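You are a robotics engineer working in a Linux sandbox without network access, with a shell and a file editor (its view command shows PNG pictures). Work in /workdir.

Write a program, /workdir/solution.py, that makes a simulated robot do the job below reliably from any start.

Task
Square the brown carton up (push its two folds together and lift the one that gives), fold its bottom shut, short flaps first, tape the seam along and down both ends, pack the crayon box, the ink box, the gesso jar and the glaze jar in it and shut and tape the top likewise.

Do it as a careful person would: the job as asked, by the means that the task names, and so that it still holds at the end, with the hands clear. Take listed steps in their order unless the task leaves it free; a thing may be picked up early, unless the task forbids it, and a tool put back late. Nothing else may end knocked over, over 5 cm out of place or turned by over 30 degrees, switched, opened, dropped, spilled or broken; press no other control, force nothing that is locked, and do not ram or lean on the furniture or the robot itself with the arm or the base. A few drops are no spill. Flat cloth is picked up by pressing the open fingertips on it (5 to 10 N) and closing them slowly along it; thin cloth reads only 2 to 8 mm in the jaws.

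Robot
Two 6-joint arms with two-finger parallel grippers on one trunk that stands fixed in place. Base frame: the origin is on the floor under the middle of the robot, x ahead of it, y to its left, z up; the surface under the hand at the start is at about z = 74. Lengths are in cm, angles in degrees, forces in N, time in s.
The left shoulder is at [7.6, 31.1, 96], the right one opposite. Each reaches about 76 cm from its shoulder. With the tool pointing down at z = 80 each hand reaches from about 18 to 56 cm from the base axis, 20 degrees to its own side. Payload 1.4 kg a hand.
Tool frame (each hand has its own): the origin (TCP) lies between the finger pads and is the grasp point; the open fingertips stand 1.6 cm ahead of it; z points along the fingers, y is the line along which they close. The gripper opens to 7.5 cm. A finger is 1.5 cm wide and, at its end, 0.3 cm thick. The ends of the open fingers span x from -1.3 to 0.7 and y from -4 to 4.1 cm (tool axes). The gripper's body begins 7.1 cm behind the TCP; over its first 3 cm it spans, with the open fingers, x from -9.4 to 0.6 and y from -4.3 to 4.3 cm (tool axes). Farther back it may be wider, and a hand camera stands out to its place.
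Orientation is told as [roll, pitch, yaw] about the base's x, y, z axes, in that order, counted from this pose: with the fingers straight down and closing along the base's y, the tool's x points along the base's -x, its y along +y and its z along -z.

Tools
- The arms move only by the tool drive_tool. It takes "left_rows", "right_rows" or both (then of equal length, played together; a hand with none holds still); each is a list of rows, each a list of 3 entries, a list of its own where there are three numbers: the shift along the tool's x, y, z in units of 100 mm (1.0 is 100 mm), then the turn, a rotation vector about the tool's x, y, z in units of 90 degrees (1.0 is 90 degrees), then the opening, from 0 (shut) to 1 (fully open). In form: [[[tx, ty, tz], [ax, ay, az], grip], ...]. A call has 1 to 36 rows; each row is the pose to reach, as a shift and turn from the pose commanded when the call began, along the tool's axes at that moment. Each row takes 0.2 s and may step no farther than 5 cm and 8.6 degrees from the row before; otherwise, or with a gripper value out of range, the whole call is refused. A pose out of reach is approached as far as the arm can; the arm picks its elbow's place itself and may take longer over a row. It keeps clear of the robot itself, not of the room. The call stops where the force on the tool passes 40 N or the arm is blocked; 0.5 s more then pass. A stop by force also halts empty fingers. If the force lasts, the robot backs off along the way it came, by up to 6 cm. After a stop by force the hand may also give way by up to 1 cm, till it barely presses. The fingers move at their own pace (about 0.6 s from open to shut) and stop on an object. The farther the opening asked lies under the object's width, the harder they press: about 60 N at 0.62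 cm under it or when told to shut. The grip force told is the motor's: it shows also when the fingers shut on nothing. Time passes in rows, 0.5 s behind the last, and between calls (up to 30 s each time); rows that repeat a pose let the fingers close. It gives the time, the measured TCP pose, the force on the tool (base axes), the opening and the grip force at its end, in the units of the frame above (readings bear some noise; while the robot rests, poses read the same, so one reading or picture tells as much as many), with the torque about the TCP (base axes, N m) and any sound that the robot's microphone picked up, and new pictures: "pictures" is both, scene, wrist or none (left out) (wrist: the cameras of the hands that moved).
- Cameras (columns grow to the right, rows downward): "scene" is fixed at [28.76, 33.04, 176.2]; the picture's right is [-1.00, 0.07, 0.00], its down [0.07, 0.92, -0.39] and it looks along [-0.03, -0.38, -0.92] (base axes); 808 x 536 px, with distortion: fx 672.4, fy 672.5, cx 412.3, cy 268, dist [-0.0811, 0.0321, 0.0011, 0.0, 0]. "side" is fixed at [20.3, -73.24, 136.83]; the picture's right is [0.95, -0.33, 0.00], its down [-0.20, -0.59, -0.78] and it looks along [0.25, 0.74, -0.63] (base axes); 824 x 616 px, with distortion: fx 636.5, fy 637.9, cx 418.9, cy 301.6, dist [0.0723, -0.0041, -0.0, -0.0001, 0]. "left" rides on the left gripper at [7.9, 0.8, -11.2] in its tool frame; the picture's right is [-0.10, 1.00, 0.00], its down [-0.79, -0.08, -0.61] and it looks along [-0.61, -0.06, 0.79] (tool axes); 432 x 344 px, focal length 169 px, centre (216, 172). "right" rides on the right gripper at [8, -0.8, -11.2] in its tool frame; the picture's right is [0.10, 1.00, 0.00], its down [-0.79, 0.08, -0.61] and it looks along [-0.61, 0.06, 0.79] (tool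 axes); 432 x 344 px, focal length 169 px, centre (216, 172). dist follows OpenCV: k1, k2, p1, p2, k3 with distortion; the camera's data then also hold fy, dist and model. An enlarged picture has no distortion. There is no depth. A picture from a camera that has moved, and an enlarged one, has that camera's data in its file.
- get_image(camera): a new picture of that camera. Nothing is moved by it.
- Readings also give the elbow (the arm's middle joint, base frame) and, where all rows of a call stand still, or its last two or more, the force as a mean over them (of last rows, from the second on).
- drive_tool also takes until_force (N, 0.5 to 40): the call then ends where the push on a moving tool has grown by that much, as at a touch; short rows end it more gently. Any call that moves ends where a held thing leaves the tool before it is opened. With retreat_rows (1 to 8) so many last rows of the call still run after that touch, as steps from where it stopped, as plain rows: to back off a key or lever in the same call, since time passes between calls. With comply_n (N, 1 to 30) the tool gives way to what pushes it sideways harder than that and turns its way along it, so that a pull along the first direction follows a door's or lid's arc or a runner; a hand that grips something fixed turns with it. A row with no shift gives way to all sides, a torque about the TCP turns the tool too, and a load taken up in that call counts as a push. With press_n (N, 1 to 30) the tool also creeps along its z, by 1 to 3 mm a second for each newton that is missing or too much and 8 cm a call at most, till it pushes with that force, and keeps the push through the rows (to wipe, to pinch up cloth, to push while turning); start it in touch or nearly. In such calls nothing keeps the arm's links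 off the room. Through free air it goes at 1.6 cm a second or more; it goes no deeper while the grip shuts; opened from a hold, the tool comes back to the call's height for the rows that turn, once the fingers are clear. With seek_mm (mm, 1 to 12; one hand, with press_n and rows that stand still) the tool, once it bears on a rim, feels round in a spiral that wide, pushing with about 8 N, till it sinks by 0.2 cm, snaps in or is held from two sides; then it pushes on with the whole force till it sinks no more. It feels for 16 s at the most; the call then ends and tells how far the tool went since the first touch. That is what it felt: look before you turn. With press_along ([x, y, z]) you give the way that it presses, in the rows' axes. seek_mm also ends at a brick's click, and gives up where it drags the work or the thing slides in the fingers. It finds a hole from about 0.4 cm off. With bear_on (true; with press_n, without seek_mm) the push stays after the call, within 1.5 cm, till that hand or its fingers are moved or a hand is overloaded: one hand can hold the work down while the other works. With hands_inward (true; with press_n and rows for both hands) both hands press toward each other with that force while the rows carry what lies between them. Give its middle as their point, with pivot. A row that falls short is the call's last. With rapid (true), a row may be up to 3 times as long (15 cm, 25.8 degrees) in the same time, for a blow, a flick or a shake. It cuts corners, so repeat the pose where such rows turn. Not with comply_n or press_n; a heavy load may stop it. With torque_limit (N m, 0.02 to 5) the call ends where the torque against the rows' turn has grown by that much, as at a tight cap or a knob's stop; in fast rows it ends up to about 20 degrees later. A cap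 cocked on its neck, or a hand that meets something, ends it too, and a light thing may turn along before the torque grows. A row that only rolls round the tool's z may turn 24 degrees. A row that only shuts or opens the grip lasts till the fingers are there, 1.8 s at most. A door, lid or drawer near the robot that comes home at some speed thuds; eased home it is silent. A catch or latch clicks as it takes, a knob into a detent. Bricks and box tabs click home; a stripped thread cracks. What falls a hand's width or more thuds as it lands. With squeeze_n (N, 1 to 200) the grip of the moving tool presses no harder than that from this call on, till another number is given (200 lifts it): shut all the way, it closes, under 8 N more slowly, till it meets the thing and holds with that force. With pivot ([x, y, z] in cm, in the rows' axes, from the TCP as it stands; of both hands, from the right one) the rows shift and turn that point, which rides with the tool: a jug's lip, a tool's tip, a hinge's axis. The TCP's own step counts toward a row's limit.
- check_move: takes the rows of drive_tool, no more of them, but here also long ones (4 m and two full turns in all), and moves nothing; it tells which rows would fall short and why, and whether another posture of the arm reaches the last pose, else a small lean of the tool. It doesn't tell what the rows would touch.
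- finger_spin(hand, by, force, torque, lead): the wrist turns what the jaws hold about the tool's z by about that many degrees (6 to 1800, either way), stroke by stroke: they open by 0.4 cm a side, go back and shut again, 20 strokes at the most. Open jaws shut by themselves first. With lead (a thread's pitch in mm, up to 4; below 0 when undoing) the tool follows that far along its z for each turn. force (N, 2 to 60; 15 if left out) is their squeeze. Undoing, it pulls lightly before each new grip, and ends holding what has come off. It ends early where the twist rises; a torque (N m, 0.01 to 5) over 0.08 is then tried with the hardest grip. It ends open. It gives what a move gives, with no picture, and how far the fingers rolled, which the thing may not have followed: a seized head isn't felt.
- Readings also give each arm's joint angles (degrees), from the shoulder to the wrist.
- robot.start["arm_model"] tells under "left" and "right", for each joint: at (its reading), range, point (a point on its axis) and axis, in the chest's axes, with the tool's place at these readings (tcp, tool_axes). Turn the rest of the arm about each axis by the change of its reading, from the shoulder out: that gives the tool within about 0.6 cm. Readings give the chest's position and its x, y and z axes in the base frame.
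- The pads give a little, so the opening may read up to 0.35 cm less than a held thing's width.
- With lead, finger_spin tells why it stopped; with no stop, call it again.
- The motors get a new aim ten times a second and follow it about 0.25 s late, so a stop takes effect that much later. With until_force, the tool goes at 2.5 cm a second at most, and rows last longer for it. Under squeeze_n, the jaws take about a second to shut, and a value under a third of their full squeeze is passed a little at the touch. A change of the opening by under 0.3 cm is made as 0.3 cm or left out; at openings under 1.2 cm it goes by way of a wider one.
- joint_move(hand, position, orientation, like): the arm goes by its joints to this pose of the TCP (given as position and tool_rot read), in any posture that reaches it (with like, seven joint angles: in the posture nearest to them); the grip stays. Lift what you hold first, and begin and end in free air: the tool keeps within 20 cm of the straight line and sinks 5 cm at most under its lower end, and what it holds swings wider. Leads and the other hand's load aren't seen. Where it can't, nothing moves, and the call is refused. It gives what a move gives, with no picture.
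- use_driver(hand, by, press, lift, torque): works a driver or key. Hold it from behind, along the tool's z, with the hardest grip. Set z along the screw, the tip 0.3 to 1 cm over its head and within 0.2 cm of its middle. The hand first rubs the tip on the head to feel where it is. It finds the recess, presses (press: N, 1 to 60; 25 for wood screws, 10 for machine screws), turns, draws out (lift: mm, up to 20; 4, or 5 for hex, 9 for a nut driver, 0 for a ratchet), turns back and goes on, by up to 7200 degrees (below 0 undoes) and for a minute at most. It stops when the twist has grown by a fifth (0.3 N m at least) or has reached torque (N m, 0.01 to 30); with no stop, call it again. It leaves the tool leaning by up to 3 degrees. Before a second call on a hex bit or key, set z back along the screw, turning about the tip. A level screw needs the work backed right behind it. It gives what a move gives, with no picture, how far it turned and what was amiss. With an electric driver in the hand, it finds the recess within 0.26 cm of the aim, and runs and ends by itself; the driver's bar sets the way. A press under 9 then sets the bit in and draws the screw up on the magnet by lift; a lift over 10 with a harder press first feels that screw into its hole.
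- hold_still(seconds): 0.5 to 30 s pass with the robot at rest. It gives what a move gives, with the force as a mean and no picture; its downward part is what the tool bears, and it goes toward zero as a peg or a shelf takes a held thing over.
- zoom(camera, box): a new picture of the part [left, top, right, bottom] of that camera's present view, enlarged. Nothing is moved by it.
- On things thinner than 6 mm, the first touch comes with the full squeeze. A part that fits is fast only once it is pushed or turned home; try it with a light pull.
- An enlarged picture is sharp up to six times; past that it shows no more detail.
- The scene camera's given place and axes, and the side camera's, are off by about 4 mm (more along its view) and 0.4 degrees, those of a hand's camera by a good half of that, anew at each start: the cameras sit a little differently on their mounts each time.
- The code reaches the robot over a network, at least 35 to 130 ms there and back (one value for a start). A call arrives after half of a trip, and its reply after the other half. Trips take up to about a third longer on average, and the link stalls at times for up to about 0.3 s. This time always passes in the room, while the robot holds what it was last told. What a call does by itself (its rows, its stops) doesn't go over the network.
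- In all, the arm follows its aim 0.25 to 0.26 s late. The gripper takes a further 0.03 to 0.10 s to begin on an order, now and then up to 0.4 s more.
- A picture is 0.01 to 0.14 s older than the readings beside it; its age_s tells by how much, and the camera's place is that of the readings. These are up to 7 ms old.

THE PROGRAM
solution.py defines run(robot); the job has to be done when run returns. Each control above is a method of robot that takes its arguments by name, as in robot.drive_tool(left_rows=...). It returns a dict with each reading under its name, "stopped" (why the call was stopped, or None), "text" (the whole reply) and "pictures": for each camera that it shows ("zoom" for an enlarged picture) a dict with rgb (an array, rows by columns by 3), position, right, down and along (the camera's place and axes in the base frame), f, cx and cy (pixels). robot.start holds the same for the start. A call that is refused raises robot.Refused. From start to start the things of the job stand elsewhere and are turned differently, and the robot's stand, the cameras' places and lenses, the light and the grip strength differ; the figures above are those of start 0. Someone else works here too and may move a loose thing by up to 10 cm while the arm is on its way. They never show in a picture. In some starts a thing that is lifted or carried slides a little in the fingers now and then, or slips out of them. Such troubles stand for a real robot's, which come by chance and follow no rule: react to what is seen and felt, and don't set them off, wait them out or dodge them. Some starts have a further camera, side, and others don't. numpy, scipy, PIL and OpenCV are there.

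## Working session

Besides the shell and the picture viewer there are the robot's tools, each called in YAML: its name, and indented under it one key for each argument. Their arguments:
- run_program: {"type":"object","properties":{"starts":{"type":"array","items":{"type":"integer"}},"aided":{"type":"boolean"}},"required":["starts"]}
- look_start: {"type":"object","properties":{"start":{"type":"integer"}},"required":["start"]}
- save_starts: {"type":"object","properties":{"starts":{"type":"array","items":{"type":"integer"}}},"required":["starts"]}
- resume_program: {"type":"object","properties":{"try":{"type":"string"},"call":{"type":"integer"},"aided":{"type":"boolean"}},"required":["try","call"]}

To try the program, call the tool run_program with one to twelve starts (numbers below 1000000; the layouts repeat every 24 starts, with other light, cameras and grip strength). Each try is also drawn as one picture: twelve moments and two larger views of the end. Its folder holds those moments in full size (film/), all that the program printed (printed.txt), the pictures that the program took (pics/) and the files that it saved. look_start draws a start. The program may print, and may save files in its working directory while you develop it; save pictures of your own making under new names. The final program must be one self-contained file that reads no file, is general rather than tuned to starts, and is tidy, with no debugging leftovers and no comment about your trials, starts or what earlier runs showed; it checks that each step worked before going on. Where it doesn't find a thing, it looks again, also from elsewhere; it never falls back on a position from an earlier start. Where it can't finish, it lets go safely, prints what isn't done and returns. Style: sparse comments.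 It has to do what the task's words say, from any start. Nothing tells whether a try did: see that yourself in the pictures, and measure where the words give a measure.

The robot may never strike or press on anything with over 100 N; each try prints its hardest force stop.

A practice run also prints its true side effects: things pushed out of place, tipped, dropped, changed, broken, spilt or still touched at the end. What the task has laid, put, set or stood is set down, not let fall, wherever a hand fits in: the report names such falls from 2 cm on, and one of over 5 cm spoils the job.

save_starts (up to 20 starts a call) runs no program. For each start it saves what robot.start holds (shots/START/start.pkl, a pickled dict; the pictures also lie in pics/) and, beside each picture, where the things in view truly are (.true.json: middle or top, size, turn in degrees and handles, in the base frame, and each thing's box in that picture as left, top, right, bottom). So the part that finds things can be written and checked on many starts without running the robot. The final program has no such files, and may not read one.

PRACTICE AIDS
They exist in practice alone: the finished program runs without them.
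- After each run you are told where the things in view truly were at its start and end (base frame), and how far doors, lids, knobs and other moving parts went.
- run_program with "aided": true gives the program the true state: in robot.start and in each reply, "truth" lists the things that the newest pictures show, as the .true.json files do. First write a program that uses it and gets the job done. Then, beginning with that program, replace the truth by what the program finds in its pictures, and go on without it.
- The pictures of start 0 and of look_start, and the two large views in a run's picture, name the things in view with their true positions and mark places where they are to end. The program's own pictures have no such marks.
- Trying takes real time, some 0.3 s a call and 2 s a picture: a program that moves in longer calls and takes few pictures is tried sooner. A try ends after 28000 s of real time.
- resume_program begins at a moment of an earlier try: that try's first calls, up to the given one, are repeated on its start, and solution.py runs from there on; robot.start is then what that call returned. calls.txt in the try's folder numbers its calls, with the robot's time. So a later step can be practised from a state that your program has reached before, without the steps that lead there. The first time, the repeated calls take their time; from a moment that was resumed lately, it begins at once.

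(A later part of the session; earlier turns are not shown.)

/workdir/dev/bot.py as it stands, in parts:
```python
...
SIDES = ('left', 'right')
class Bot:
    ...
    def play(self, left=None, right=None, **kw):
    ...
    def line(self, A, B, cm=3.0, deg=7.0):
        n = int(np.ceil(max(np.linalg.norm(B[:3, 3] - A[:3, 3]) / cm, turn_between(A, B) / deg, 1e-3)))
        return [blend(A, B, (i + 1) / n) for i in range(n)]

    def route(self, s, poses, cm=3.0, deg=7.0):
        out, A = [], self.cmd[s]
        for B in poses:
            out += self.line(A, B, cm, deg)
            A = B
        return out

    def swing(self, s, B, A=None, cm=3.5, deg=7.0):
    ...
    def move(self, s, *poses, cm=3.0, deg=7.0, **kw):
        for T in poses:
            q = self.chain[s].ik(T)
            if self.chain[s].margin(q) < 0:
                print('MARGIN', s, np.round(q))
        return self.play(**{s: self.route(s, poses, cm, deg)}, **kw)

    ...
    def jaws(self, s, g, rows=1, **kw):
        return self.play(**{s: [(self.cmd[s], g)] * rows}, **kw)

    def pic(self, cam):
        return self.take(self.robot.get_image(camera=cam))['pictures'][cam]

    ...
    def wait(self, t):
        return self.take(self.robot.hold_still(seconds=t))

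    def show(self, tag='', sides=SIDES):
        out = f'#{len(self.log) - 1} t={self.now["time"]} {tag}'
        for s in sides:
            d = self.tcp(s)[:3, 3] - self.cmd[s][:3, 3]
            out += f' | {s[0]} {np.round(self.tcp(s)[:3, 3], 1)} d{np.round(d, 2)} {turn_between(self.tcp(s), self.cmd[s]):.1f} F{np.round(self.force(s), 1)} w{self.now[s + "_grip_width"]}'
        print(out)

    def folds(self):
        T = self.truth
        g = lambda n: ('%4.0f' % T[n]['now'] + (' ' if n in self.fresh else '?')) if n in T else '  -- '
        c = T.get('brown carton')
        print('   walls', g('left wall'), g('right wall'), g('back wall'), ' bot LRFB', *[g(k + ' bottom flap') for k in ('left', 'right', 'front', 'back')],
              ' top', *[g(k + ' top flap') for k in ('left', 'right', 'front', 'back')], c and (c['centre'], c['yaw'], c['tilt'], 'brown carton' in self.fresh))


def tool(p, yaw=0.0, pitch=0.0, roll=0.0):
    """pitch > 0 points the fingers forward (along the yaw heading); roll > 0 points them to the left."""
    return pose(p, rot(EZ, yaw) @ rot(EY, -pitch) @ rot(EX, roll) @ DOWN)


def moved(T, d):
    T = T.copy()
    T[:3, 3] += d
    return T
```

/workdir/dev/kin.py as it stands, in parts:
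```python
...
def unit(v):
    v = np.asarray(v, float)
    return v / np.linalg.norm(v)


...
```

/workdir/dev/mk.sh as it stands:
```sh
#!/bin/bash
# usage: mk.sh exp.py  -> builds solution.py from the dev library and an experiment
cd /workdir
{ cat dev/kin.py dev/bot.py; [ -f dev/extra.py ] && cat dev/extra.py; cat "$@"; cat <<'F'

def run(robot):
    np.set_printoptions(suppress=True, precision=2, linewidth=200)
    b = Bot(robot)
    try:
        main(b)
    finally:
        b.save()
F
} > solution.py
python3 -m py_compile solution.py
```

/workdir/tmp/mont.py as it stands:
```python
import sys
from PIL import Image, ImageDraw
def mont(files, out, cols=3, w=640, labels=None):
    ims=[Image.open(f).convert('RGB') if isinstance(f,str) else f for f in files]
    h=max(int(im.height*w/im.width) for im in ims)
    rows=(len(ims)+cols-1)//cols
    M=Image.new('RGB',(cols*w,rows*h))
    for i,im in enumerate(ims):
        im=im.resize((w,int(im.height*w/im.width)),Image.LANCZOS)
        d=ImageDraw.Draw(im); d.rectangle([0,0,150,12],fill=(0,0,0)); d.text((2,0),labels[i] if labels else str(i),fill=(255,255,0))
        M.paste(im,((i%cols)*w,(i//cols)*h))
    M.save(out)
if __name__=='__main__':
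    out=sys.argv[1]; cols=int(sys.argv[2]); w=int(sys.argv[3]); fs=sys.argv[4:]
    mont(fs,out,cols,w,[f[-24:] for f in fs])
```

run_program:
  starts: [15]
  aided: true

```text
start 15: the program ran to its end; ended at 11 s after 13 calls; force stops 0; side effects: none; picture: runs/005_start15/film.png
truly, at the start (base frame, cm): brown carton middle [44.0, -3.5, 74.2], turned -90.0 degrees; crayon box middle [43.5, 17.5, 75.2], turned -87.0 degrees; brown carton inside top [39.5, -3.5, 82.3], turned -90.0 degrees; ink box middle [55.8, 24.6, 75.8], turned -10.0 degrees; gesso jar middle [31.4, 11.0, 76.0], turned -83.0 degrees; glaze jar middle [34.5, 22.0, 76.0], turned -90.0 degrees; brown carton left bottom flap middle [35.3, -0.5, 74.8], turned to 0.0 degrees (shut 90.0, open 0.0); brown carton front bottom flap middle [34.9, -3.5, 74.2], turned to 0.0 degrees (shut 90.0, open 0.0); brown carton back bottom flap middle [34.9, -19.5, 75.1], turned to 0.0 degrees (shut 90.0, open 0.0); brown carton left wall middle [44.0, -0.5, 74.8], turned to 2.0 degrees (shut 90.0, open 0.0); brown carton back wall middle [44.0, -19.5, 75.1], turned to 178.0 degrees (shut 90.0, open 0.0); brown carton left top flap middle [52.7, -0.5, 74.8], turned to 0.0 degrees (shut 90.0, open 0.0); brown carton front top flap middle [53.1, -3.5, 74.2], turned to 0.0 degrees (shut 90.0, open 0.0); brown carton back top flap middle [53.1, -19.5, 75.1], turned to 0.0 degrees (shut 90.0, open 0.0); leaflet middle [69.1, -11.5, 87.3], turned -90.0 degrees
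truly, at the end (base frame, cm): brown carton middle [44.0, -3.5, 74.2], turned -90.0 degrees; crayon box middle [43.5, 17.5, 75.2], turned -87.0 degrees; brown carton inside top [39.5, -3.5, 82.3], turned -90.0 degrees; ink box middle [55.8, 24.6, 75.8], turned -10.0 degrees; gesso jar middle [31.4, 11.0, 76.0], turned -83.0 degrees; glaze jar middle [34.5, 22.0, 76.0], turned -90.0 degrees; easel top rail middle [45.0, -54.5, 74.7], turned 0.0 degrees; easel mast middle [45.4, -60.0, 74.6], turned -90.0 degrees; red tape gun middle [46.3, -41.0, 76.9], turned 0.0 degrees; easel upright middle [45.5, -65.0, 74.7], turned -90.0 degrees; easel upright middle [45.5, -70.0, 74.7], turned -90.0 degrees; brown carton right wall middle [44.0, -22.5, 74.5], turned to 2.0 degrees (shut 90.0, open 0.0); easel foot middle [47.0, -85.0, 76.7], turned -90.0 degrees; brown carton right bottom flap middle [35.2, -22.5, 74.5], turned to -0.0 degrees (shut 90.0, open 0.0); brown carton back wall middle [44.0, -19.5, 75.1], turned to 178.0 degrees (shut 90.0, open 0.0); brown carton back top flap middle [53.1, -19.5, 75.1], turned to 0.0 degrees (shut 90.0, open 0.0)
truly, parts that move: brown carton left bottom flap turns from 90 (shut) to 0 (open) degrees: 0 at the start, 0 to 0 on the way, 0 at the end; brown carton front bottom flap turns from 90 (shut) to 0 (open) degrees: 0 at the start, 0 to 0 on the way, 0 at the end; brown carton back bottom flap turns from 90 (shut) to 0 (open) degrees: 0 at the start, 0 to 0 on the way, 0 at the end; brown carton left wall turns from 90 (shut) to 0 (open) degrees: 2 at the start, 2 to 2 on the way, 2 at the end; brown carton back wall turns from 90 (shut) to 0 (open) degrees: 178 at the start, 178 to 178 on the way, 178 at the end; brown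 carton left top flap turns from 90 (shut) to 0 (open) degrees: 0 at the start, 0 to 0 on the way, 0 at the end; brown carton front top flap turns from 90 (shut) to 0 (open) degrees: 0 at the start, 0 to 0 on the way, 0 at the end; brown carton back top flap turns from 90 (shut) to 0 (open) degrees: 0 at the start, 0 to 0 on the way, 0 at the end
#3 t=3.1 above handle | r [ 36. -40.  90.] d[-0.04 -0.03  0.02] 0.4 F[ 0.1  0.5 -0.1] w7.52
#4 t=4.7 above roll | r [ 49.9 -42.   86.1] d[-0.14  0.03  0.09] 0.2 F[-3.2 -0.4 -0.4] w7.52
#7 t=6.9 yawed | r [ 50.  -32.8  84. ] d[ 0.04  0.24 -0.03] 0.4 F[ 3.  -1.1  0.1] w7.52
#11 t=10.8 yawed | r [ 47.1 -53.1  86.2] d[ 0.08 -0.09  0.18] 0.2 F[-0.2  0.  -0.4] w7.52
```

```bash
cd /workdir; ls runs/005_start15/pics | grep png | tr '\n' ' '; python3 tmp/mont.py tmp/m1.png 3 640 runs/005_start15/pics/*zoom.png runs/005_start15/pics/005_right.png
```

```text
000_left.png 000_right.png 000_scene.png 000_side.png 001_zoom.png 002_zoom.png 005_right.png 006_zoom.png 009_right.png 010_zoom.png 013_right.png 014_zoom.png 
```

View /workdir/tmp/m1.png

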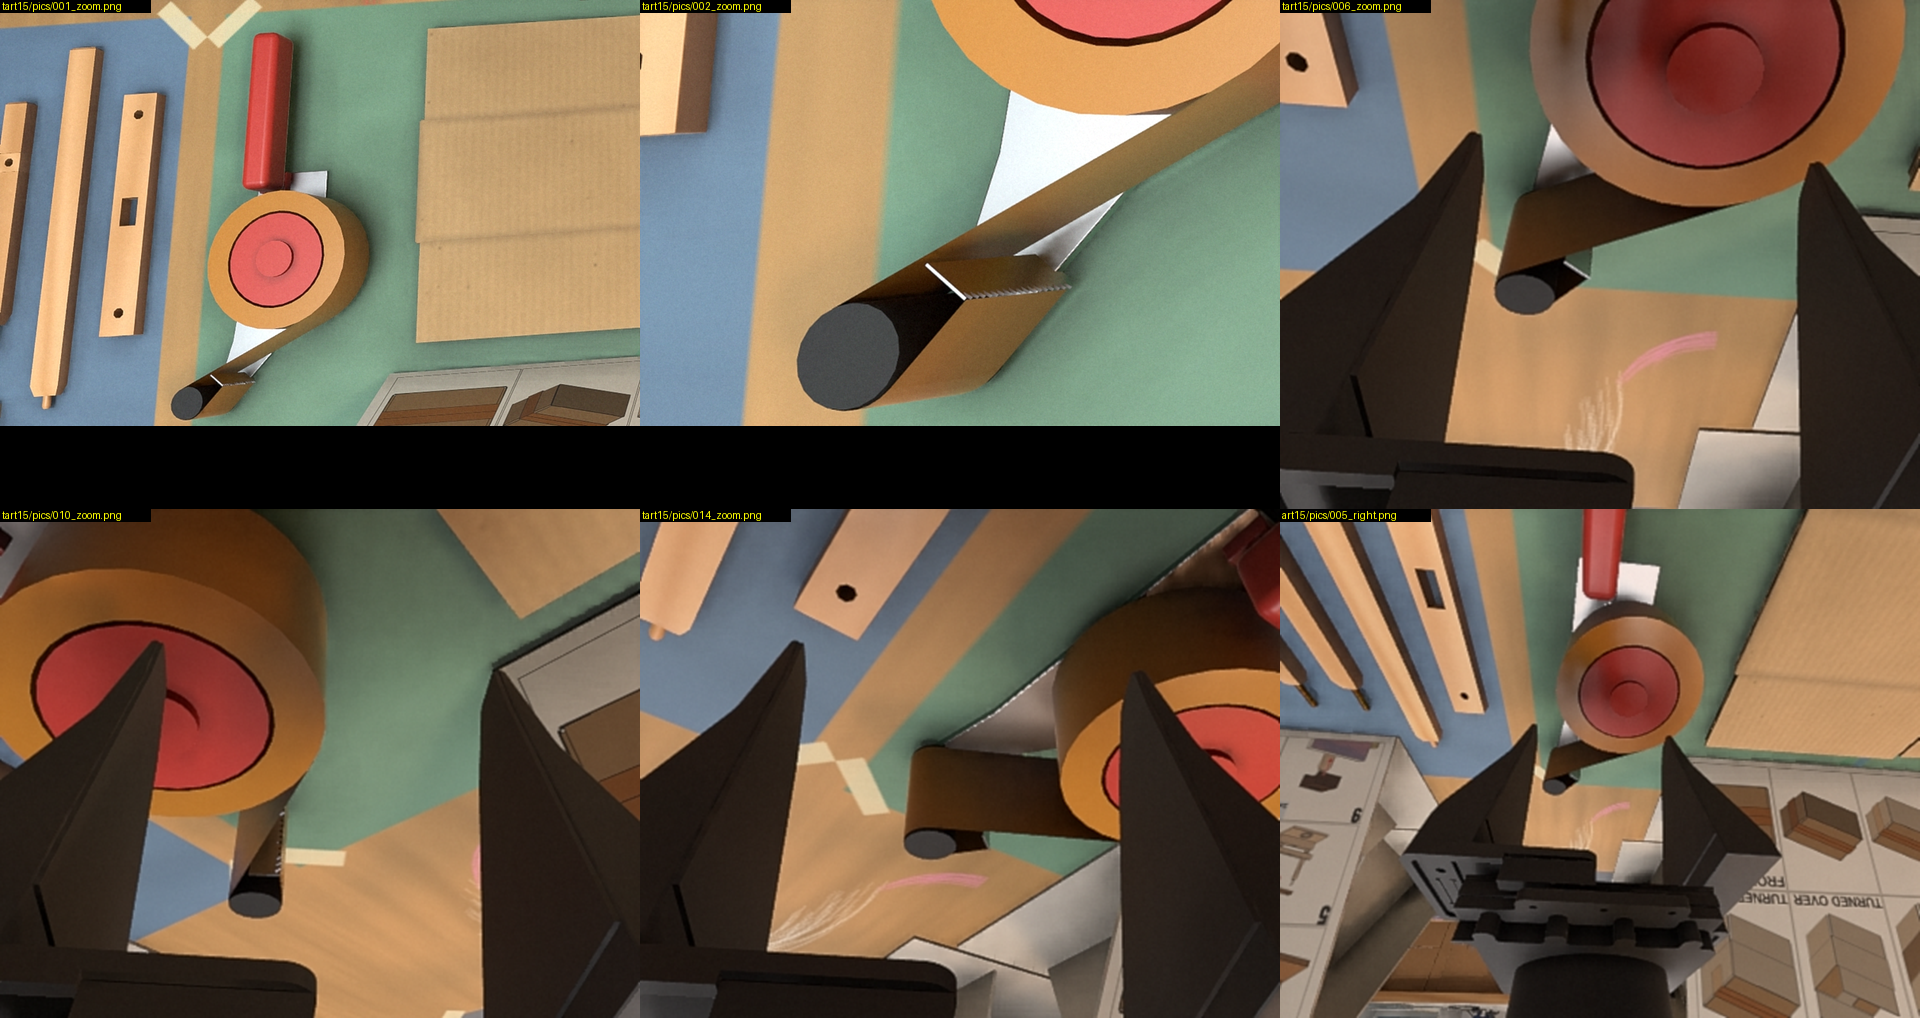

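```bash
cd /workdir; cat > dev/cam.py <<'E'
import cv2


class View:
    def __init__(self, pic):
        self.rgb = np.asarray(pic['rgb'])
        self.R = np.column_stack([unit(pic[k]) for k in ('right', 'down', 'along')])
        self.p = np.array(pic['position'], float)
        self.K = np.array([[pic['f'], 0, pic['cx']], [0, pic.get('fy', pic['f']), pic['cy']], [0, 0, 1.0]])
        self.dist = np.array(pic.get('dist', np.zeros(5)), float)

    def pixels(self, P):
        P = np.asarray(P, float)
        Q = (P.reshape(-1, 3) - self.p) @ self.R
        x, y = (Q[:, :2] / np.maximum(Q[:, 2:], 1e-3)).T
        k1, k2, p1, p2, k3 = self.dist
        r2 = np.minimum(x * x + y * y, 1.5)
        g = 1 + r2 * (k1 + r2 * (k2 + r2 * k3))
        u = x * g + 2 * p1 * x * y + p2 * (r2 + 2 * x * x)
        v = y * g + p1 * (r2 + 2 * y * y) + 2 * p2 * x * y
        return (np.column_stack([u, v]) * np.diag(self.K)[:2] + self.K[:2, 2] - 0.5).reshape(P.shape[:-1] + (2,))

    def rays(self, uv):
        uv = np.asarray(uv, float)
        n = cv2.undistortPoints(uv.reshape(-1, 1, 2) + 0.5, self.K, self.dist).reshape(-1, 2)
        return (np.column_stack([n, np.ones(len(n))]) @ self.R.T).reshape(uv.shape[:-1] + (3,))

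    def on_level(self, uv, z):
        d = self.rays(uv)
        return self.p + d * ((z - self.p[2]) / d[..., 2:])

    def plan(self, z, x0, x1, y0, y1, step=0.2):
        """The level z seen from above: rows run along x, columns along y."""
        X, Y = np.meshgrid(np.arange(x0, x1, step), np.arange(y0, y1, step), indexing='ij')
        uv = self.pixels(np.dstack([X, Y, np.full_like(X, z)])).astype(np.float32)
        return cv2.remap(self.rgb, uv[..., 0], uv[..., 1], cv2.INTER_LINEAR)
E
cat > dev/off.py <<'E'
import json,pickle,glob,os,sys
from PIL import Image, ImageDraw
for f in ('kin','bot','cam'): exec(open(f'/workdir/dev/{f}.py').read())
sys.path.insert(0,'/workdir/tmp')
from mont import mont
np.set_printoptions(suppress=True, precision=2, linewidth=200)
def load(png):
    p=json.load(open(png[:-4]+'.json')); p['rgb']=np.array(Image.open(png).convert('RGB')); return View(p)
def grid(img,x0,y0,step,every=5):
    im=Image.fromarray(img); d=ImageDraw.Draw(im)
    for x in range(int(np.ceil(x0/every))*every,int(x0+img.shape[0]*step),every):
        r=(x-x0)/step; d.line([0,r,im.width,r],fill=(255,255,0)); d.text((2,r),f'x{x}',fill=(255,0,255))
    for y in range(int(np.ceil(y0/every))*every,int(y0+img.shape[1]*step),every):
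        c=(y-y0)/step; d.line([c,0,c,im.height],fill=(255,255,0)); d.text((c+2,2),f'y{y}',fill=(255,0,255))
    return im
E
sed -i 's#cat dev/kin.py dev/bot.py;#cat dev/kin.py dev/bot.py dev/cam.py;#' dev/mk.sh
python3 - <<'E'
exec(open('dev/off.py').read())
v=load('runs/005_start15/pics/001_zoom.png')
print(open('runs/005_start15/pics/001_zoom.json').read())
a=grid(v.plan(79.5,28,64,-50,-32,0.04),28,-50,0.04,2)
b=grid(v.plan(74.2,28,64,-50,-32,0.04),28,-50,0.04,2)
v=load('runs/005_start15/pics/002_zoom.png')
c=grid(v.plan(79.5,50,68,-50,-41+0,0.02),50,-50,0.02,1)
mont([a,b,c],'tmp/m1.png',3,450)
L=pickle.load(open('runs/005_start15/log.pkl','rb'))
print([t for t in L[-1]['truth'] if 'gun' in t['name']])
E
```

```text
{"position": [57.44, 8.32, 178.01], "right": [0.0703, 0.9975, 0.0], "down": [0.9603, -0.0677, -0.2708], "along": [-0.2701, 0.019, -0.9626], "f": 1535.6, "cx": 1126.9, "cy": -31.4, "age_s": 0.076}
[{'name': 'red tape gun', 'centre': [46.3, -41.0, 76.9], 'size': [30.7, 12.5, 5.8], 'yaw': 0.0, 'tilt': 0, 'foot_top_z': [74.0, 79.8], 'handles': [[37.0, -42.7, 76.9]]}]
```

View /workdir/tmp/m1.png

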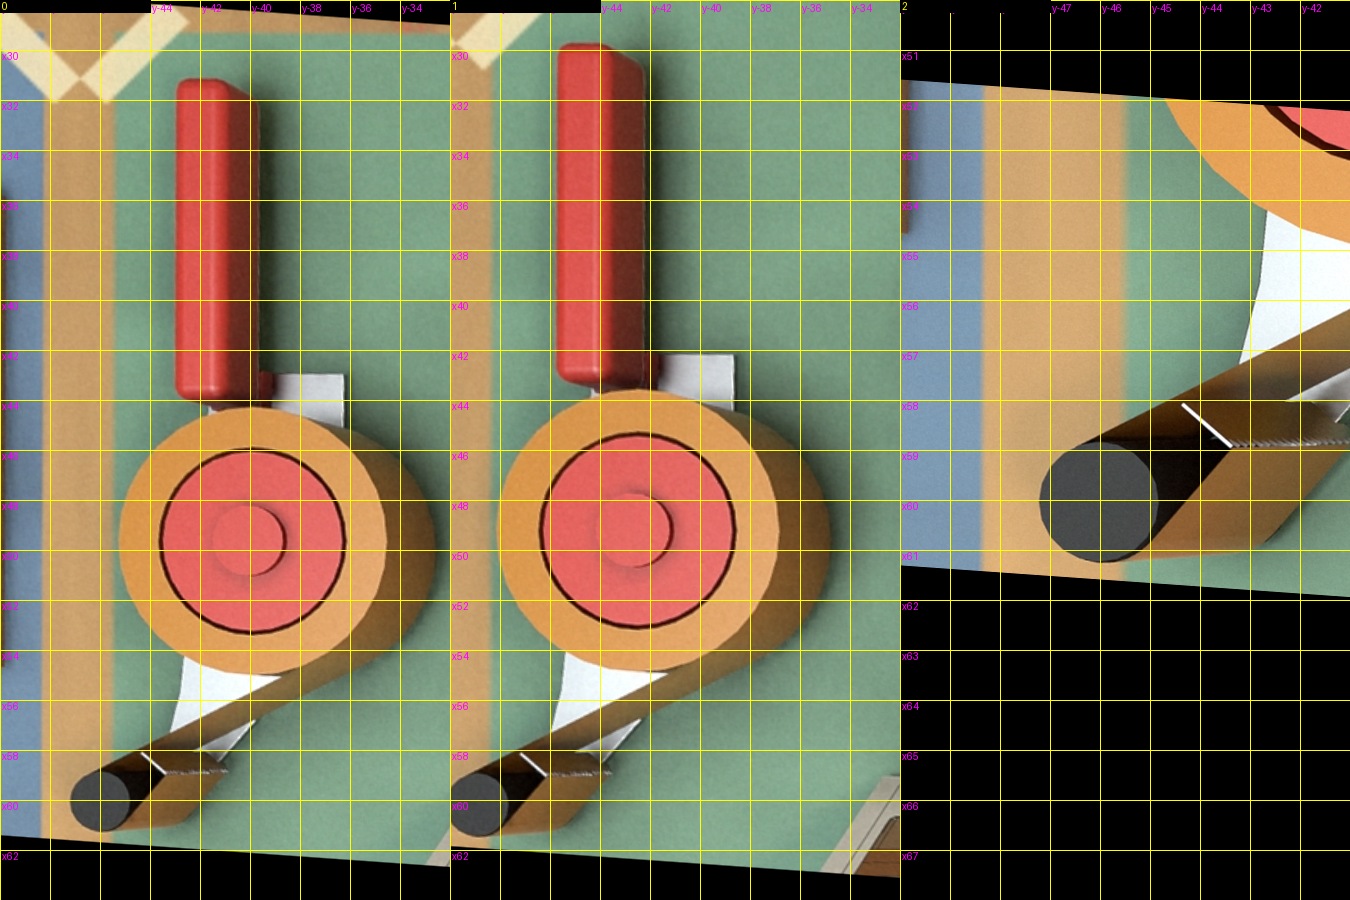

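```bash
cd /workdir; cat > dev/e2.py <<'E'
def main(b):
    b.play(left=[(T,0) for T in b.swing('left', tool([44,10,84],pitch=15))], right=[(T,0) for T in b.swing('right', tool([42,-32.3,84],pitch=10))])
    b.show('above')
    b.play(left=b.route('left',[tool([44,10,77.5],pitch=15)]), right=b.route('right',[tool([42,-32.3,77.5],pitch=10)]))
    b.show('low')
    for s in SIDES:
        r=b.move(s, moved(b.cmd[s],[0,0,-3]), cm=0.3, until_force=4)
        b.show('touch',[s]); print([l for l in r['text'].split('\n') if not l.startswith(('left_','right_','chest'))])
        b.jaws(s,0,3)
        b.show('rest',[s])
        b.move(s, moved(b.cmd[s],[0,0,0.25]))
        b.show('up',[s])
    zl=b.cmd['left'][2,3]; zr=b.cmd['right'][2,3]
    b.move('left', tool([44,7.8,zl],pitch=15), cm=0.5, pictures='scene')
    b.show('left in'); b.folds()
    b.move('right', tool([42,-30.2,zr],pitch=10), cm=0.5)
    b.show('right in'); b.folds()
    a0=2
    for a1 in (10,25,45,65,85,95):
        P=[tool([42,-14.5-15.7*np.cos(a),zr+16*np.sin(a)-0.55],pitch=10) for a in np.radians(np.linspace(a0,a1,8)[1:])]
        b.play(right=P,pictures='scene' if a1 in (25,65,95) else 'none')
        b.show(f'a={a1}'); b.folds()
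        a0=a1
    b.pic('side')
    b.move('right', moved(b.cmd['right'],[0,-8,0]), cm=0.7)
    b.show('back'); b.folds()
    b.wait(3); b.folds()
    b.pic('side'); b.pic('scene'); b.folds()
E
dev/mk.sh dev/e2.py
```

```text
(no output)
```

run_program:
  starts: [15]
  aided: true

```text
start 15: the program ran to its end; ended at 35 s after 21 calls; force stops 0; side effects: kit carton left is still touched; picture: runs/006_start15/film.png
truly, at the start (base frame, cm): brown carton middle [44.0, -3.5, 74.2], turned -90.0 degrees; crayon box middle [43.5, 17.5, 75.2], turned -87.0 degrees; brown carton inside top [39.5, -3.5, 82.3], turned -90.0 degrees; ink box middle [55.8, 24.6, 75.8], turned -10.0 degrees; gesso jar middle [31.4, 11.0, 76.0], turned -83.0 degrees; glaze jar middle [34.5, 22.0, 76.0], turned -90.0 degrees; brown carton left bottom flap middle [35.3, -0.5, 74.8], turned to 0.0 degrees (shut 90.0, open 0.0); brown carton front bottom flap middle [34.9, -3.5, 74.2], turned to 0.0 degrees (shut 90.0, open 0.0); brown carton back bottom flap middle [34.9, -19.5, 75.1], turned to 0.0 degrees (shut 90.0, open 0.0); brown carton left wall middle [44.0, -0.5, 74.8], turned to 2.0 degrees (shut 90.0, open 0.0); brown carton back wall middle [44.0, -19.5, 75.1], turned to 178.0 degrees (shut 90.0, open 0.0); brown carton left top flap middle [52.7, -0.5, 74.8], turned to 0.0 degrees (shut 90.0, open 0.0); brown carton front top flap middle [53.1, -3.5, 74.2], turned to 0.0 degrees (shut 90.0, open 0.0); brown carton back top flap middle [53.1, -19.5, 75.1], turned to 0.0 degrees (shut 90.0, open 0.0); leaflet middle [69.1, -11.5, 87.3], turned -90.0 degrees
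truly, at the end (base frame, cm): brown carton middle [44.1, -3.1, 74.2], turned -90.0 degrees; crayon box middle [43.5, 17.5, 75.2], turned -87.0 degrees; brown carton inside top [39.6, -3.0, 82.3], turned -90.0 degrees; ink box middle [55.8, 24.6, 75.8], turned -10.0 degrees; gesso jar middle [31.4, 11.0, 76.0], turned -83.0 degrees; glaze jar middle [34.5, 22.0, 76.0], turned -90.0 degrees; brown carton left wall middle [44.1, 0.0, 74.8], turned to 2.0 degrees (shut 90.0, open 0.0); brown carton left bottom flap middle [35.4, 0.0, 74.8], turned to 0.0 degrees (shut 90.0, open 0.0); brown carton left top flap middle [52.8, -0.1, 74.8], turned to 0.0 degrees (shut 90.0, open 0.0); brown carton front bottom flap middle [35.0, -3.0, 74.2], turned to 0.0 degrees (shut 90.0, open 0.0); brown carton front top flap middle [53.2, -3.1, 74.2], turned to 0.0 degrees (shut 90.0, open 0.0); brown carton back wall middle [44.0, -19.0, 75.1], turned to 178.0 degrees (shut 90.0, open 0.0); brown carton back bottom flap middle [34.9, -19.0, 75.1], turned to 0.0 degrees (shut 90.0, open 0.0); brown carton back top flap middle [53.2, -19.1, 75.1], turned to 0.0 degrees (shut 90.0, open 0.0); red tape gun middle [46.3, -41.0, 76.9], turned 0.0 degrees; leaflet middle [69.1, -11.5, 87.3], turned -90.0 degrees
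truly, parts that move: brown carton left bottom flap turns from 90 (shut) to 0 (open) degrees: 0 at the start, 0 to 0 on the way, 0 at the end; brown carton front bottom flap turns from 90 (shut) to 0 (open) degrees: 0 at the start, 0 to 0 on the way, 0 at the end; brown carton back bottom flap turns from 90 (shut) to 0 (open) degrees: 0 at the start, 0 to 0 on the way, 0 at the end; brown carton left wall turns from 90 (shut) to 0 (open) degrees: 2 at the start, 2 to 2 on the way, 2 at the end; brown carton back wall turns from 90 (shut) to 0 (open) degrees: 178 at the start, 178 to 178 on the way, 178 at the end; brown carton left top flap turns from 90 (shut) to 0 (open) degrees: 0 at the start, 0 to 0 on the way, 0 at the end; brown carton front top flap turns from 90 (shut) to 0 (open) degrees: 0 at the start, 0 to 0 on the way, 0 at the end; brown carton back top flap turns from 90 (shut) to 0 (open) degrees: 0 at the start, 0 to 0 on the way, 0 at the end
[44.1  7.8 76. ] d[ 0.08  0.03 -0.09] 0.3 F[-0.5  0.9  0.5] w0.0 | r [ 41.9 -30.4  75.8] d[-0.08 -0.15 -0.07] 0.3 F[ 0.2 -0.3 -0.1] w0.0
   walls    2    --   178   bot LRFB    0    --     0     0   top    0    --     0     0  ([44.1, -3.1, 74.2], -90.0, 0, True)
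#11 t=18.6 a=10 | l [44.1  7.8 76. ] d[ 0.09  0.03 -0.09] 0.3 F[-1.6 -0.3  0.3] w0.0 | r [ 42.  -29.9  77.9] d[-0.02  0.02 -0.12] 0.2 F[-0.4  0.  -0.2] w0.0
   walls    2    --   178   bot LRFB    0    --     0     0   top    0    --     0     0  ([44.1, -3.1, 74.2], -90.0, 0, True)
#12 t=20.5 a=25 | l [44.1  7.8 76. ] d[ 0.09  0.03 -0.09] 0.3 F[-0.6  0.6  0.2] w0.0 | r [ 42.  -28.7  81.9] d[-0.05  0.06 -0.17] 0.1 F[-0.9 -0.4 -0.1] w0.0
   walls    2    --   178   bot LRFB    0    --     0     0   top    0    --     0     0  ([44.1, -3.1, 74.2], -90.0, 0, True)
#13 t=22.5 a=45 | l [44.1  7.8 76. ] d[ 0.09  0.03 -0.1 ] 0.3 F[-1.5  0.5 -0.1] w0.0 | r [ 42.1 -25.5  86.3] d[ 0.09  0.1  -0.26] 0.2 F[ 0.9 -0.1 -0.3] w0.0
   walls    2    --   178   bot LRFB    0    --     0     0   top    0    --     0     0  ([44.1, -3.1, 74.2], -90.0, 0, True)
#14 t=24.5 a=65 | l [44.1  7.8 76. ] d[ 0.09  0.03 -0.1 ] 0.3 F[-0.3  0.5  0.2] w0.0 | r [ 42.  -21.   89.8] d[0.01 0.15 0.01] 0.3 F[-0.9  0.4 -0.7] w0.0
   walls    2    --   178   bot LRFB    0    --     0     0   top    0    --     0     0  ([44.1, -3.1, 74.2], -90.0, 0, True)
#15 t=26.4 a=85 | l [44.1  7.8 76. ] d[ 0.09  0.03 -0.1 ] 0.3 F[-1.1 -0.3  0. ] w0.0 | r [ 42.  -15.8  91.2] d[-0.05  0.03 -0.05] 0.3 F[-1.6 -0.1  0.2] w0.0
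   walls    2    --   178   bot LRFB    0    --     0     0   top    0    --     0     0  ([44.1, -3.1, 74.2], -90.0, 0, True)
#16 t=28.4 a=95 | l [44.1  7.8 76. ] d[ 0.09  0.04 -0.11] 0.3 F[-1.  -0.2 -0.4] w0.0 | r [ 42.  -13.1  91.2] d[-0.02  0.05  0.02] 0.3 F[-0.8 -0.2 -1.4] w0.0
   walls    2    --   178   bot LRFB    0    --     0     0   top    0    --     0     0  ([44.1, -3.1, 74.2], -90.0, 0, True)
#18 t=31.4 back | l [44.1  7.8 76. ] d[ 0.09  0.03 -0.11] 0.3 F[-0.9  0.2  0.2] w0.0 | r [ 41.9 -21.   91.1] d[-0.1   0.15 -0.1 ] 0.3 F[0.7 0.2 0.5] w0.0
   walls    2    --   178   bot LRFB    0    --     0     0   top    0    --     0     0  ([44.1, -3.1, 74.2], -90.0, 0, True)
   walls    2    --   178   bot LRFB    0    --     0     0   top    0    --     0     0  ([44.1, -3.1, 74.2], -90.0, 0, True)
   walls    2    --   178   bot LRFB    0    --     0     0   top    0    --     0     0  ([44.1, -3.1, 74.2], -90.0, 0, True)
```

```bash
cd /workdir; head -20 runs/006_start15/printed.txt | cut -c1-400; ls runs/006_start15/pics | grep png | tr '\n' ' '; python3 tmp/mont.py tmp/m1.png 3 640 $(ls runs/006_start15/pics/*.png | tail -7 | head -6)
```

```text
#1 t=4.0 above | l [43.7 10.1 84.1] d[-0.31  0.09  0.12] 0.3 F[-2.3  1.1 -0.5] w0.0 | r [ 42.1 -32.4  84.1] d[ 0.06 -0.13  0.08] 0.2 F[ 0.5 -0.7  0.3] w0.0
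#2 t=5.2 low | l [43.9 10.  77.7] d[-0.07 -0.02  0.2 ] 0.2 F[-0.5 -0.2 -0.4] w0.0 | r [ 42.  -32.3  77.6] d[ 0.05 -0.01  0.09] 0.2 F[-0.4  0.6  1.6] w0.0
STOPPED 3 stopped in row 8 (left hand): the force on the tool changed by as much as was asked; the commanded pose now lies on the row's line, as far along as the tool got []
#3 t=7.4 touch | l [43.9  9.9 75.8] d[0. 0. 0.] 0.0 F[ 0.7 -0.4  2. ] w0.0
['time: 7.4', "left joints allow a turn about the tool's z of: [150.0, -90.0]", "stopped in row 8 (left hand): the force on the tool changed by as much as was asked; the commanded pose now lies on the row's line, as far along as the tool got"]
#4 t=8.5 rest | l [43.9  9.9 75.8] d[0. 0. 0.] 0.0 F[ 0.3 -0.1  1.6] w0.0
#5 t=9.3 up | l [43.9  9.9 75.9] d[ 0.01  0.02 -0.16] 0.1 F[ 1.3 -0.4  0.3] w0.0
STOPPED 6 stopped in row 9 (right hand): the force on the tool changed by as much as was asked; the commanded pose now lies on the row's line, as far along as the tool got []
#6 t=11.6 touch | r [ 42.  -32.4  75.6] d[0. 0. 0.] 0.0 F[0.1 0.3 0.5] w0.0
['time: 11.6', "right joints allow a turn about the tool's z of: [120.0, -120.0]", "stopped in row 9 (right hand): the force on the tool changed by as much as was asked; the commanded pose now lies on the row's line, as far along as the tool got"]
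#7 t=12.8 rest | r [ 42.  -32.3  75.6] d[0.01 0.06 0.02] 0.2 F[ 1.  -0.2  1.2] w0.0
#8 t=13.5 up | r [ 42.  -32.3  75.7] d[-0.04  0.05 -0.1 ] 0.1 F[ 0.5 -1.1 -0.8] w0.0
#9 t=15.1 left in | l [44.   7.8 76. ] d[ 0.05  0.04 -0.12] 0.2 F[-2.4  1.1  0.3] w0.0 | r [ 42.  -32.3  75.7] d[-0.05  0.05 -0.1 ] 0.1 F[ 0.3 -0.5 -0.3] w0.0
   walls    2    --   178   bot LRFB    0    --     0     0   top    0    --     0     0  ([44.0, -3.5, 74.2], -90.0, 0, True)
#10 t=16.6 right in | l [44.1  7.8 76. ] d[ 0.08  0.03 -0.09] 0.3 F[-0.5  0.9  0.5] w0.0 | r [ 41.9 -30.4  75.8] d[-0.08 -0.15 -0.07] 0.3 F[ 0.2 -0.3 -0.1] w0.0
   walls    2    --   178   bot LRFB    0    --     0     0   top    0    --     0     0  ([44.1, -3.1, 74.2], -90.0, 0, True)
#11 t=18.6 a=10 | l [44.1  7.8 76. ] d[ 0.09  0.03 -0.09] 0.3 F[-1.6 -0.3  0.3] w0.0 | r [ 42.  -29.9  77.9] d[-0.02  0.02 -0.12] 0.2 F[-0.4  0.  -0.2] w0.0
   walls    2    --   178   bot LRFB    0    --     0     0   top    0    --     0     0  ([44.1, -3.1, 74.2], -90.0, 0, True)
#12 t=20.5 a=25 | l [44.1  7.8 76. ] d[ 0.09  0.03 -0.09] 0.3 F[-0.6  0.6  0.2] w0.0 | r [ 42.  -28.7  81.9] d[-0.05  0.06 -0.17] 0.1 F[-0.9 -0.4 -0.1] w0.0
   walls    2    --   178   bot LRFB    0    --     0     0   top    0    --     0     0  ([44.1, -3.1, 74.2], -90.0, 0, True)
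000_left.png 000_right.png 000_scene.png 000_side.png 011_scene.png 014_scene.png 016_scene.png 018_scene.png 019_side.png 023_side.png 024_scene.png 
```

View /workdir/tmp/m1.png

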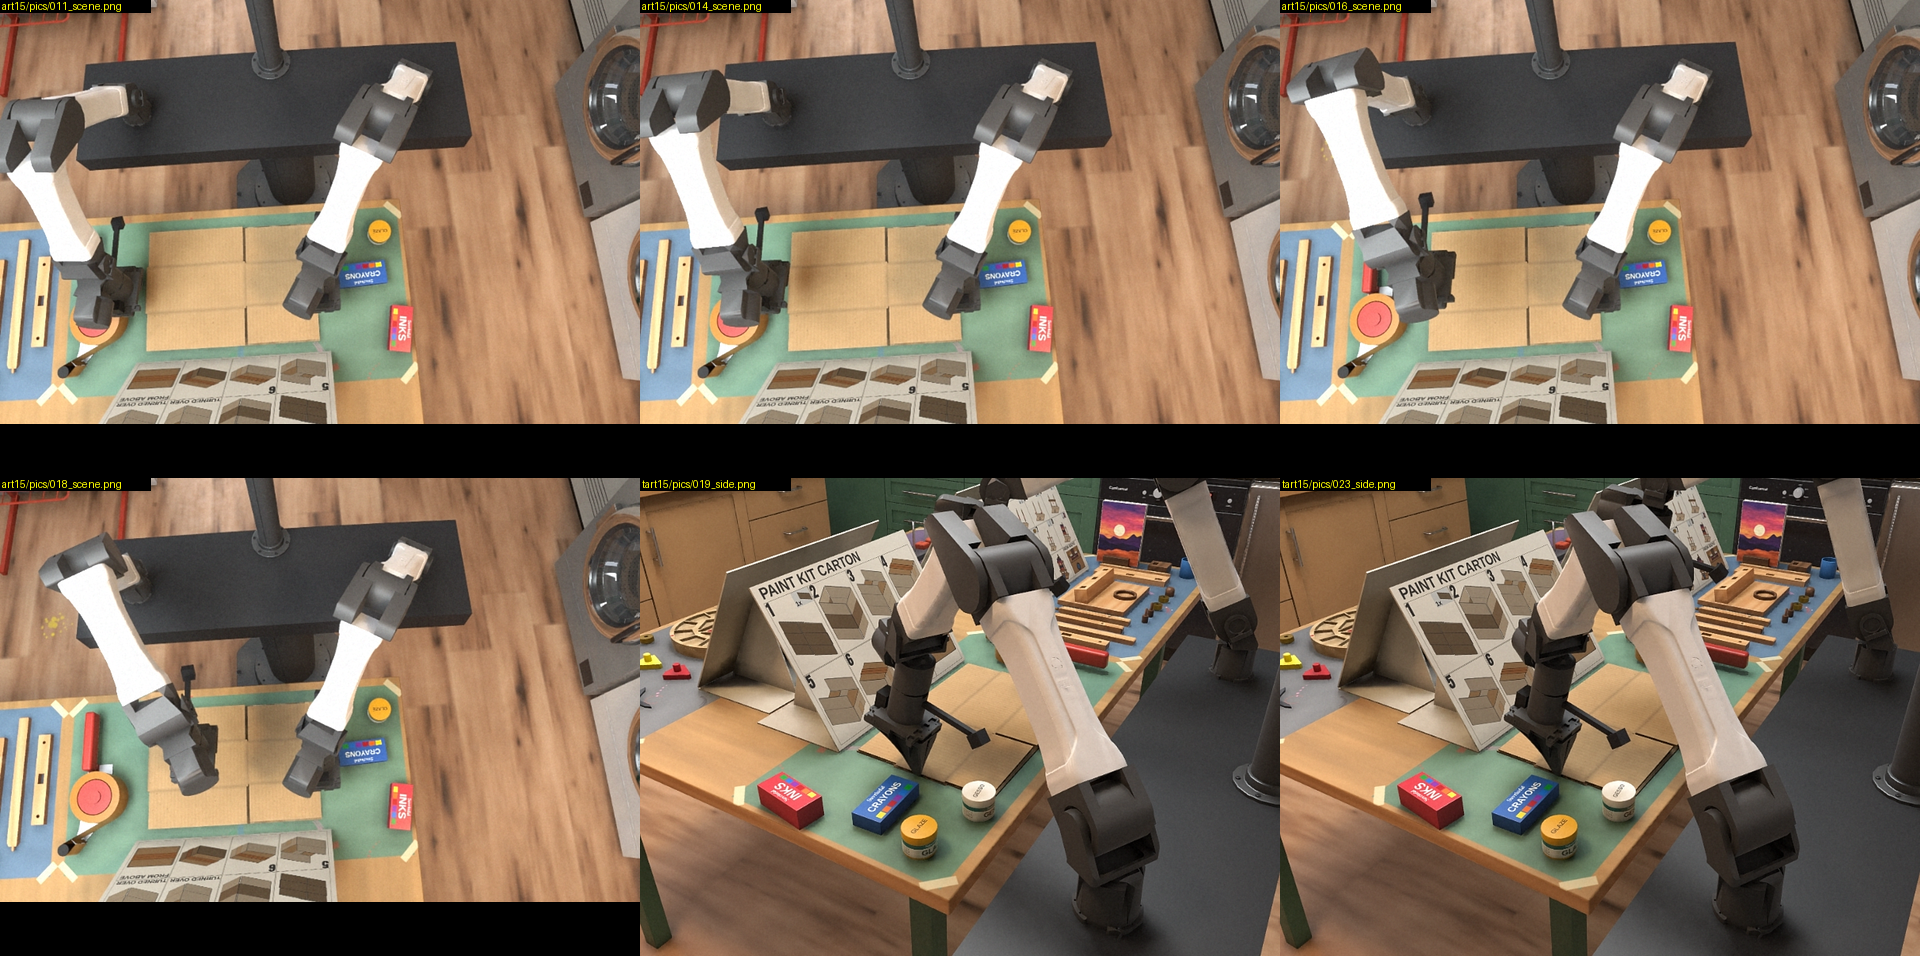

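```bash
cd /workdir; cat > dev/e2.py <<'E'
def main(b):
    b.pic('scene')
    r=b.move('right', moved(b.cmd['right'],[0,2,0]), cm=0.25, until_force=6)
    b.show('pinch'); b.folds()
    y0,zr=b.cmd['right'][1:3,3]
    b.move('right', moved(b.cmd['right'],[0,0.3,0]), cm=0.25)
    b.show('pinch+'); b.folds()
    y0+=0.4
    a0=2
    for a1 in (6,12,25,45,65,85,95):
        P=[tool([42,y0+16-16*np.cos(a),zr+16*np.sin(a)-0.55],pitch=10) for a in np.radians(np.linspace(a0,a1,8)[1:])]
        b.play(right=P+P[-1:]*2,pictures='scene' if a1 in (25,65,95) else 'none')
        b.show(f'a={a1}'); b.folds()
        a0=a1
    b.pic('side')
    b.move('right', moved(b.cmd['right'],[0,-8,0]), cm=0.7)
    b.show('back'); b.folds()
    b.wait(3); b.folds()
    b.pic('side'); b.pic('scene'); b.folds()
E
dev/mk.sh dev/e2.py
```

```text
(no output)
```

resume_program:
  try: "runs/006_start15"
  call: 10
  aided: true

```text
start 15: the program ran to its end; ended at 43 s after 15 calls; force stops 0; side effects: kit carton right is still touched; kit carton left is still touched; picture: runs/007_start15/film.png
truly, at the start (base frame, cm): brown carton middle [44.0, -3.5, 74.2], turned -90.0 degrees; crayon box middle [43.5, 17.5, 75.2], turned -87.0 degrees; brown carton inside top [39.5, -3.5, 82.3], turned -90.0 degrees; ink box middle [55.8, 24.6, 75.8], turned -10.0 degrees; gesso jar middle [31.4, 11.0, 76.0], turned -83.0 degrees; glaze jar middle [34.5, 22.0, 76.0], turned -90.0 degrees; brown carton left bottom flap middle [35.3, -0.5, 74.8], turned to 0.0 degrees (shut 90.0, open 0.0); brown carton front bottom flap middle [34.9, -3.5, 74.2], turned to 0.0 degrees (shut 90.0, open 0.0); brown carton back bottom flap middle [34.9, -19.5, 75.1], turned to 0.0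 degrees (shut 90.0, open 0.0); brown carton left wall middle [44.0, -0.5, 74.8], turned to 2.0 degrees (shut 90.0, open 0.0); brown carton back wall middle [44.0, -19.5, 75.1], turned to 178.0 degrees (shut 90.0, open 0.0); brown carton left top flap middle [52.7, -0.5, 74.8], turned to 0.0 degrees (shut 90.0, open 0.0); brown carton front top flap middle [53.1, -3.5, 74.2], turned to 0.0 degrees (shut 90.0, open 0.0); brown carton back top flap middle [53.1, -19.5, 75.1], turned to 0.0 degrees (shut 90.0, open 0.0); leaflet middle [69.1, -11.5, 87.3], turned -90.0 degrees
truly, at the end (base frame, cm): brown carton middle [43.3, 3.3, 78.6], turned -90.0 degrees; crayon box middle [43.4, 20.5, 75.2], turned -90.0 degrees; brown carton inside top [38.8, 6.6, 86.1], turned -90.0 degrees; ink box middle [55.8, 24.6, 75.8], turned -10.0 degrees; gesso jar middle [31.1, 17.5, 76.0], turned -84.0 degrees; glaze jar middle [34.5, 22.0, 76.0], turned -90.0 degrees; brown carton left wall middle [43.3, 6.4, 78.0], turned to 2.3 degrees (shut 90.0, open 0.0); brown carton right wall middle [43.3, -13.9, 86.6], turned to 2.3 degrees (shut 90.0, open 0.0); brown carton right bottom flap middle [34.6, -13.9, 86.6], turned to -0.0 degrees (shut 90.0, open 0.0); brown carton left bottom flap middle [34.6, 6.4, 78.0], turned to 0.1 degrees (shut 90.0, open 0.0); brown carton left top flap middle [52.0, 6.4, 78.0], turned to 0.0 degrees (shut 90.0, open 0.0); brown carton back wall middle [43.3, -10.9, 86.0], turned to 177.7 degrees (shut 90.0, open 0.0); brown carton back bottom flap middle [34.2, -10.9, 86.0], turned to 0.0 degrees (shut 90.0, open 0.0); brown carton front bottom flap middle [34.2, 3.3, 78.6], turned to -0.0 degrees (shut 90.0, open 0.0); brown carton front top flap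 middle [52.4, 3.3, 78.6], turned to -0.0 degrees (shut 90.0, open 0.0); brown carton back top flap middle [52.4, -10.9, 86.0], turned to 0.0 degrees (shut 90.0, open 0.0)
truly, parts that move: brown carton left bottom flap turns from 90 (shut) to 0 (open) degrees: 0 at the start, 0 to 0.1 on the way, 0.1 at the end; brown carton front bottom flap turns from 90 (shut) to 0 (open) degrees: 0 at the start, 0 to 0 on the way, -0 at the end; brown carton back bottom flap turns from 90 (shut) to 0 (open) degrees: 0 at the start, 0 to 0 on the way, 0 at the end; brown carton left wall turns from 90 (shut) to 0 (open) degrees: 2 at the start, 2 to 2.3 on the way, 2.3 at the end; brown carton back wall turns from 90 (shut) to 0 (open) degrees: 178 at the start, 177.7 to 178 on the way, 177.7 at the end; brown carton left top flap turns from 90 (shut) to 0 (open) degrees: 0 at the start, 0 to 0 on the way, 0 at the end; brown carton front top flap turns from 90 (shut) to 0 (open) degrees: 0 at the start, 0 to 0 on the way, -0 at the end; brown carton back top flap turns from 90 (shut) to 0 (open) degrees: 0 at the start, 0 to 0 on the way, 0 at the end
8.7 76. ] d[-0.05  0.92 -0.01] 2.6 F[0.1 3.2 1.8] w0.0 | r [ 41.9 -28.8  76.8] d[-0.08 -0.99 -0.12] 3.2 F[ 0.9 -4.3 -0.7] w0.0
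   walls    2    --   178   bot LRFB    0    --     0     0   top    0    --     0     0  ([44.1, -1.9, 74.4], -90.0, 1, True)
#5 t=24.5 a=12 | l [44.   8.8 76. ] d[-0.04  1.02 -0.02] 2.8 F[0.1 3.5 1.7] w0.0 | r [ 41.9 -28.6  78.5] d[-0.09 -1.05 -0.09] 3.2 F[ 0.  -4.5 -0.8] w0.0
   walls    2    --   178   bot LRFB    0    --     0     0   top    0    --     0     0  ([44.1, -1.8, 74.9], -90.0, 4, True)
#6 t=26.9 a=25 | l [44.   9.1 76. ] d[-0.07  1.28 -0.02] 3.5 F[0.7 4.1 1.2] w0.0 | r [ 41.8 -27.9  81.9] d[-0.2  -1.41 -0.11] 4.0 F[-0.2 -5.3  0. ] w0.0
   walls    2    --   178   bot LRFB    0    --     0     0   top    0    --     0     0  ([44.1, -1.4, 75.9], -90.0, 9, True)
#7 t=29.3 a=45 | l [43.8 10.  76. ] d[-0.33  2.23 -0.04] 6.0 F[ 0.7  6.9 -1.1] w0.0 | r [ 41.6 -25.4  86.6] d[-0.37 -2.19  0.09] 6.4 F[-0.7 -7.5  1.4] w0.0
   walls    2    --   178   bot LRFB    0    --     0     0   top    0    --     0     0  ([43.8, 0.0, 77.3], -90.0, 17, True)
#8 t=31.6 a=65 | l [43.6 11.2 75.9] d[-0.49  3.39 -0.08] 8.9 F[ 1.2 10.3 -1.7] w0.0 | r [ 41.  -22.6  90.2] d[-1.03 -3.85  0.44] 11.0 F[ -1.9 -12.2   3.7] w0.0
   walls    2    --   178   bot LRFB    0    --     0     0   top    0    --     0     0  ([43.5, 1.6, 78.3], -91.0, 22, True)
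#9 t=34.0 a=85 | l [43.4 12.7 76. ] d[-0.71  4.92 -0.02] 12.9 F[ 1.8 15.3 -2.9] w0.0 | r [ 40.3 -19.4  92.3] d[-1.69 -6.08  1.17] 16.9 F[ -2.4 -18.6   8.3] w0.0
   walls    2    --   178   bot LRFB    0    --     0     0   top    0    --     0     0  ([43.2, 3.7, 79.0], -92.0, 26, True)
#10 t=36.4 a=95 | l [43.2 13.5 76. ] d[-0.84  5.68  0.05] 15.0 F[ 2.2 18.4 -4.2] w0.0 | r [ 39.7 -18.   92.7] d[-2.31 -7.49  1.56] 20.7 F[ -1.5 -22.   11.1] w0.0
   walls    2    --   178   bot LRFB    0    --    -0     0   top    0    -0    -0     0  ([42.9, 4.7, 79.1], -93.0, 27, True)
#12 t=39.4 back | l [43.2 12.6 76. ] d[-0.92  4.81  0.04] 13.1 F[ 0.5 11.5  5.1] w0.0 | r [ 41.2 -20.8  91.3] d[-0.79 -2.19  0.12] 6.4 F[ 0.7 -5.1  2.2] w0.0
   walls    2    --   178   bot LRFB    0    --    -0     0   top    0    -0    -0     0  ([43.3, 3.4, 78.6], -90.0, 24, True)
   walls    2    --   178   bot LRFB    0    --    -0     0   top    0    -0    -0     0  ([43.3, 3.3, 78.6], -90.0, 24, True)
   walls    2    --   178   bot LRFB    0    --    -0     0   top    0    -0?   -0     0  ([43.3, 3.3, 78.6], -90.0, 24, True)
```

```bash
cd /workdir; head -8 runs/007_start15/printed.txt | cut -c1-300; python3 tmp/mont.py tmp/m1.png 3 640 $(ls runs/007_start15/pics/*.png | tail -6 | head -4 | tail -3)
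```

```text
#2 t=18.9 pinch | l [44.1  8.5 76. ] d[-0.01  0.7  -0.01] 2.1 F[-0.4  2.8  1.4] w0.0 | r [ 41.9 -29.2  75.8] d[ 0.02 -0.82  0.07] 2.6 F[-0.4 -4.1  0.2] w0.0
   walls    2    --   178   bot LRFB    0    --     0     0   top    0    --     0     0  ([44.1, -2.1, 74.2], -90.0, 0, True)
#3 t=19.8 pinch+ | l [44.1  8.6 76. ] d[-0.01  0.79 -0.01] 2.3 F[0.  3.6 2.1] w0.0 | r [ 41.9 -29.1  75.8] d[-0.03 -1.03  0.03] 2.8 F[-0.4 -4.3  1. ] w0.0
   walls    2    --   178   bot LRFB    0    --     0     0   top    0    --     0     0  ([44.1, -2.0, 74.2], -90.0, 0, True)
#4 t=22.2 a=6 | l [44.   8.7 76. ] d[-0.05  0.92 -0.01] 2.6 F[0.1 3.2 1.8] w0.0 | r [ 41.9 -28.8  76.8] d[-0.08 -0.99 -0.12] 3.2 F[ 0.9 -4.3 -0.7] w0.0
   walls    2    --   178   bot LRFB    0    --     0     0   top    0    --     0     0  ([44.1, -1.9, 74.4], -90.0, 1, True)
#5 t=24.5 a=12 | l [44.   8.8 76. ] d[-0.04  1.02 -0.02] 2.8 F[0.1 3.5 1.7] w0.0 | r [ 41.9 -28.6  78.5] d[-0.09 -1.05 -0.09] 3.2 F[ 0.  -4.5 -0.8] w0.0
   walls    2    --   178   bot LRFB    0    --     0     0   top    0    --     0     0  ([44.1, -1.8, 74.9], -90.0, 4, True)
```

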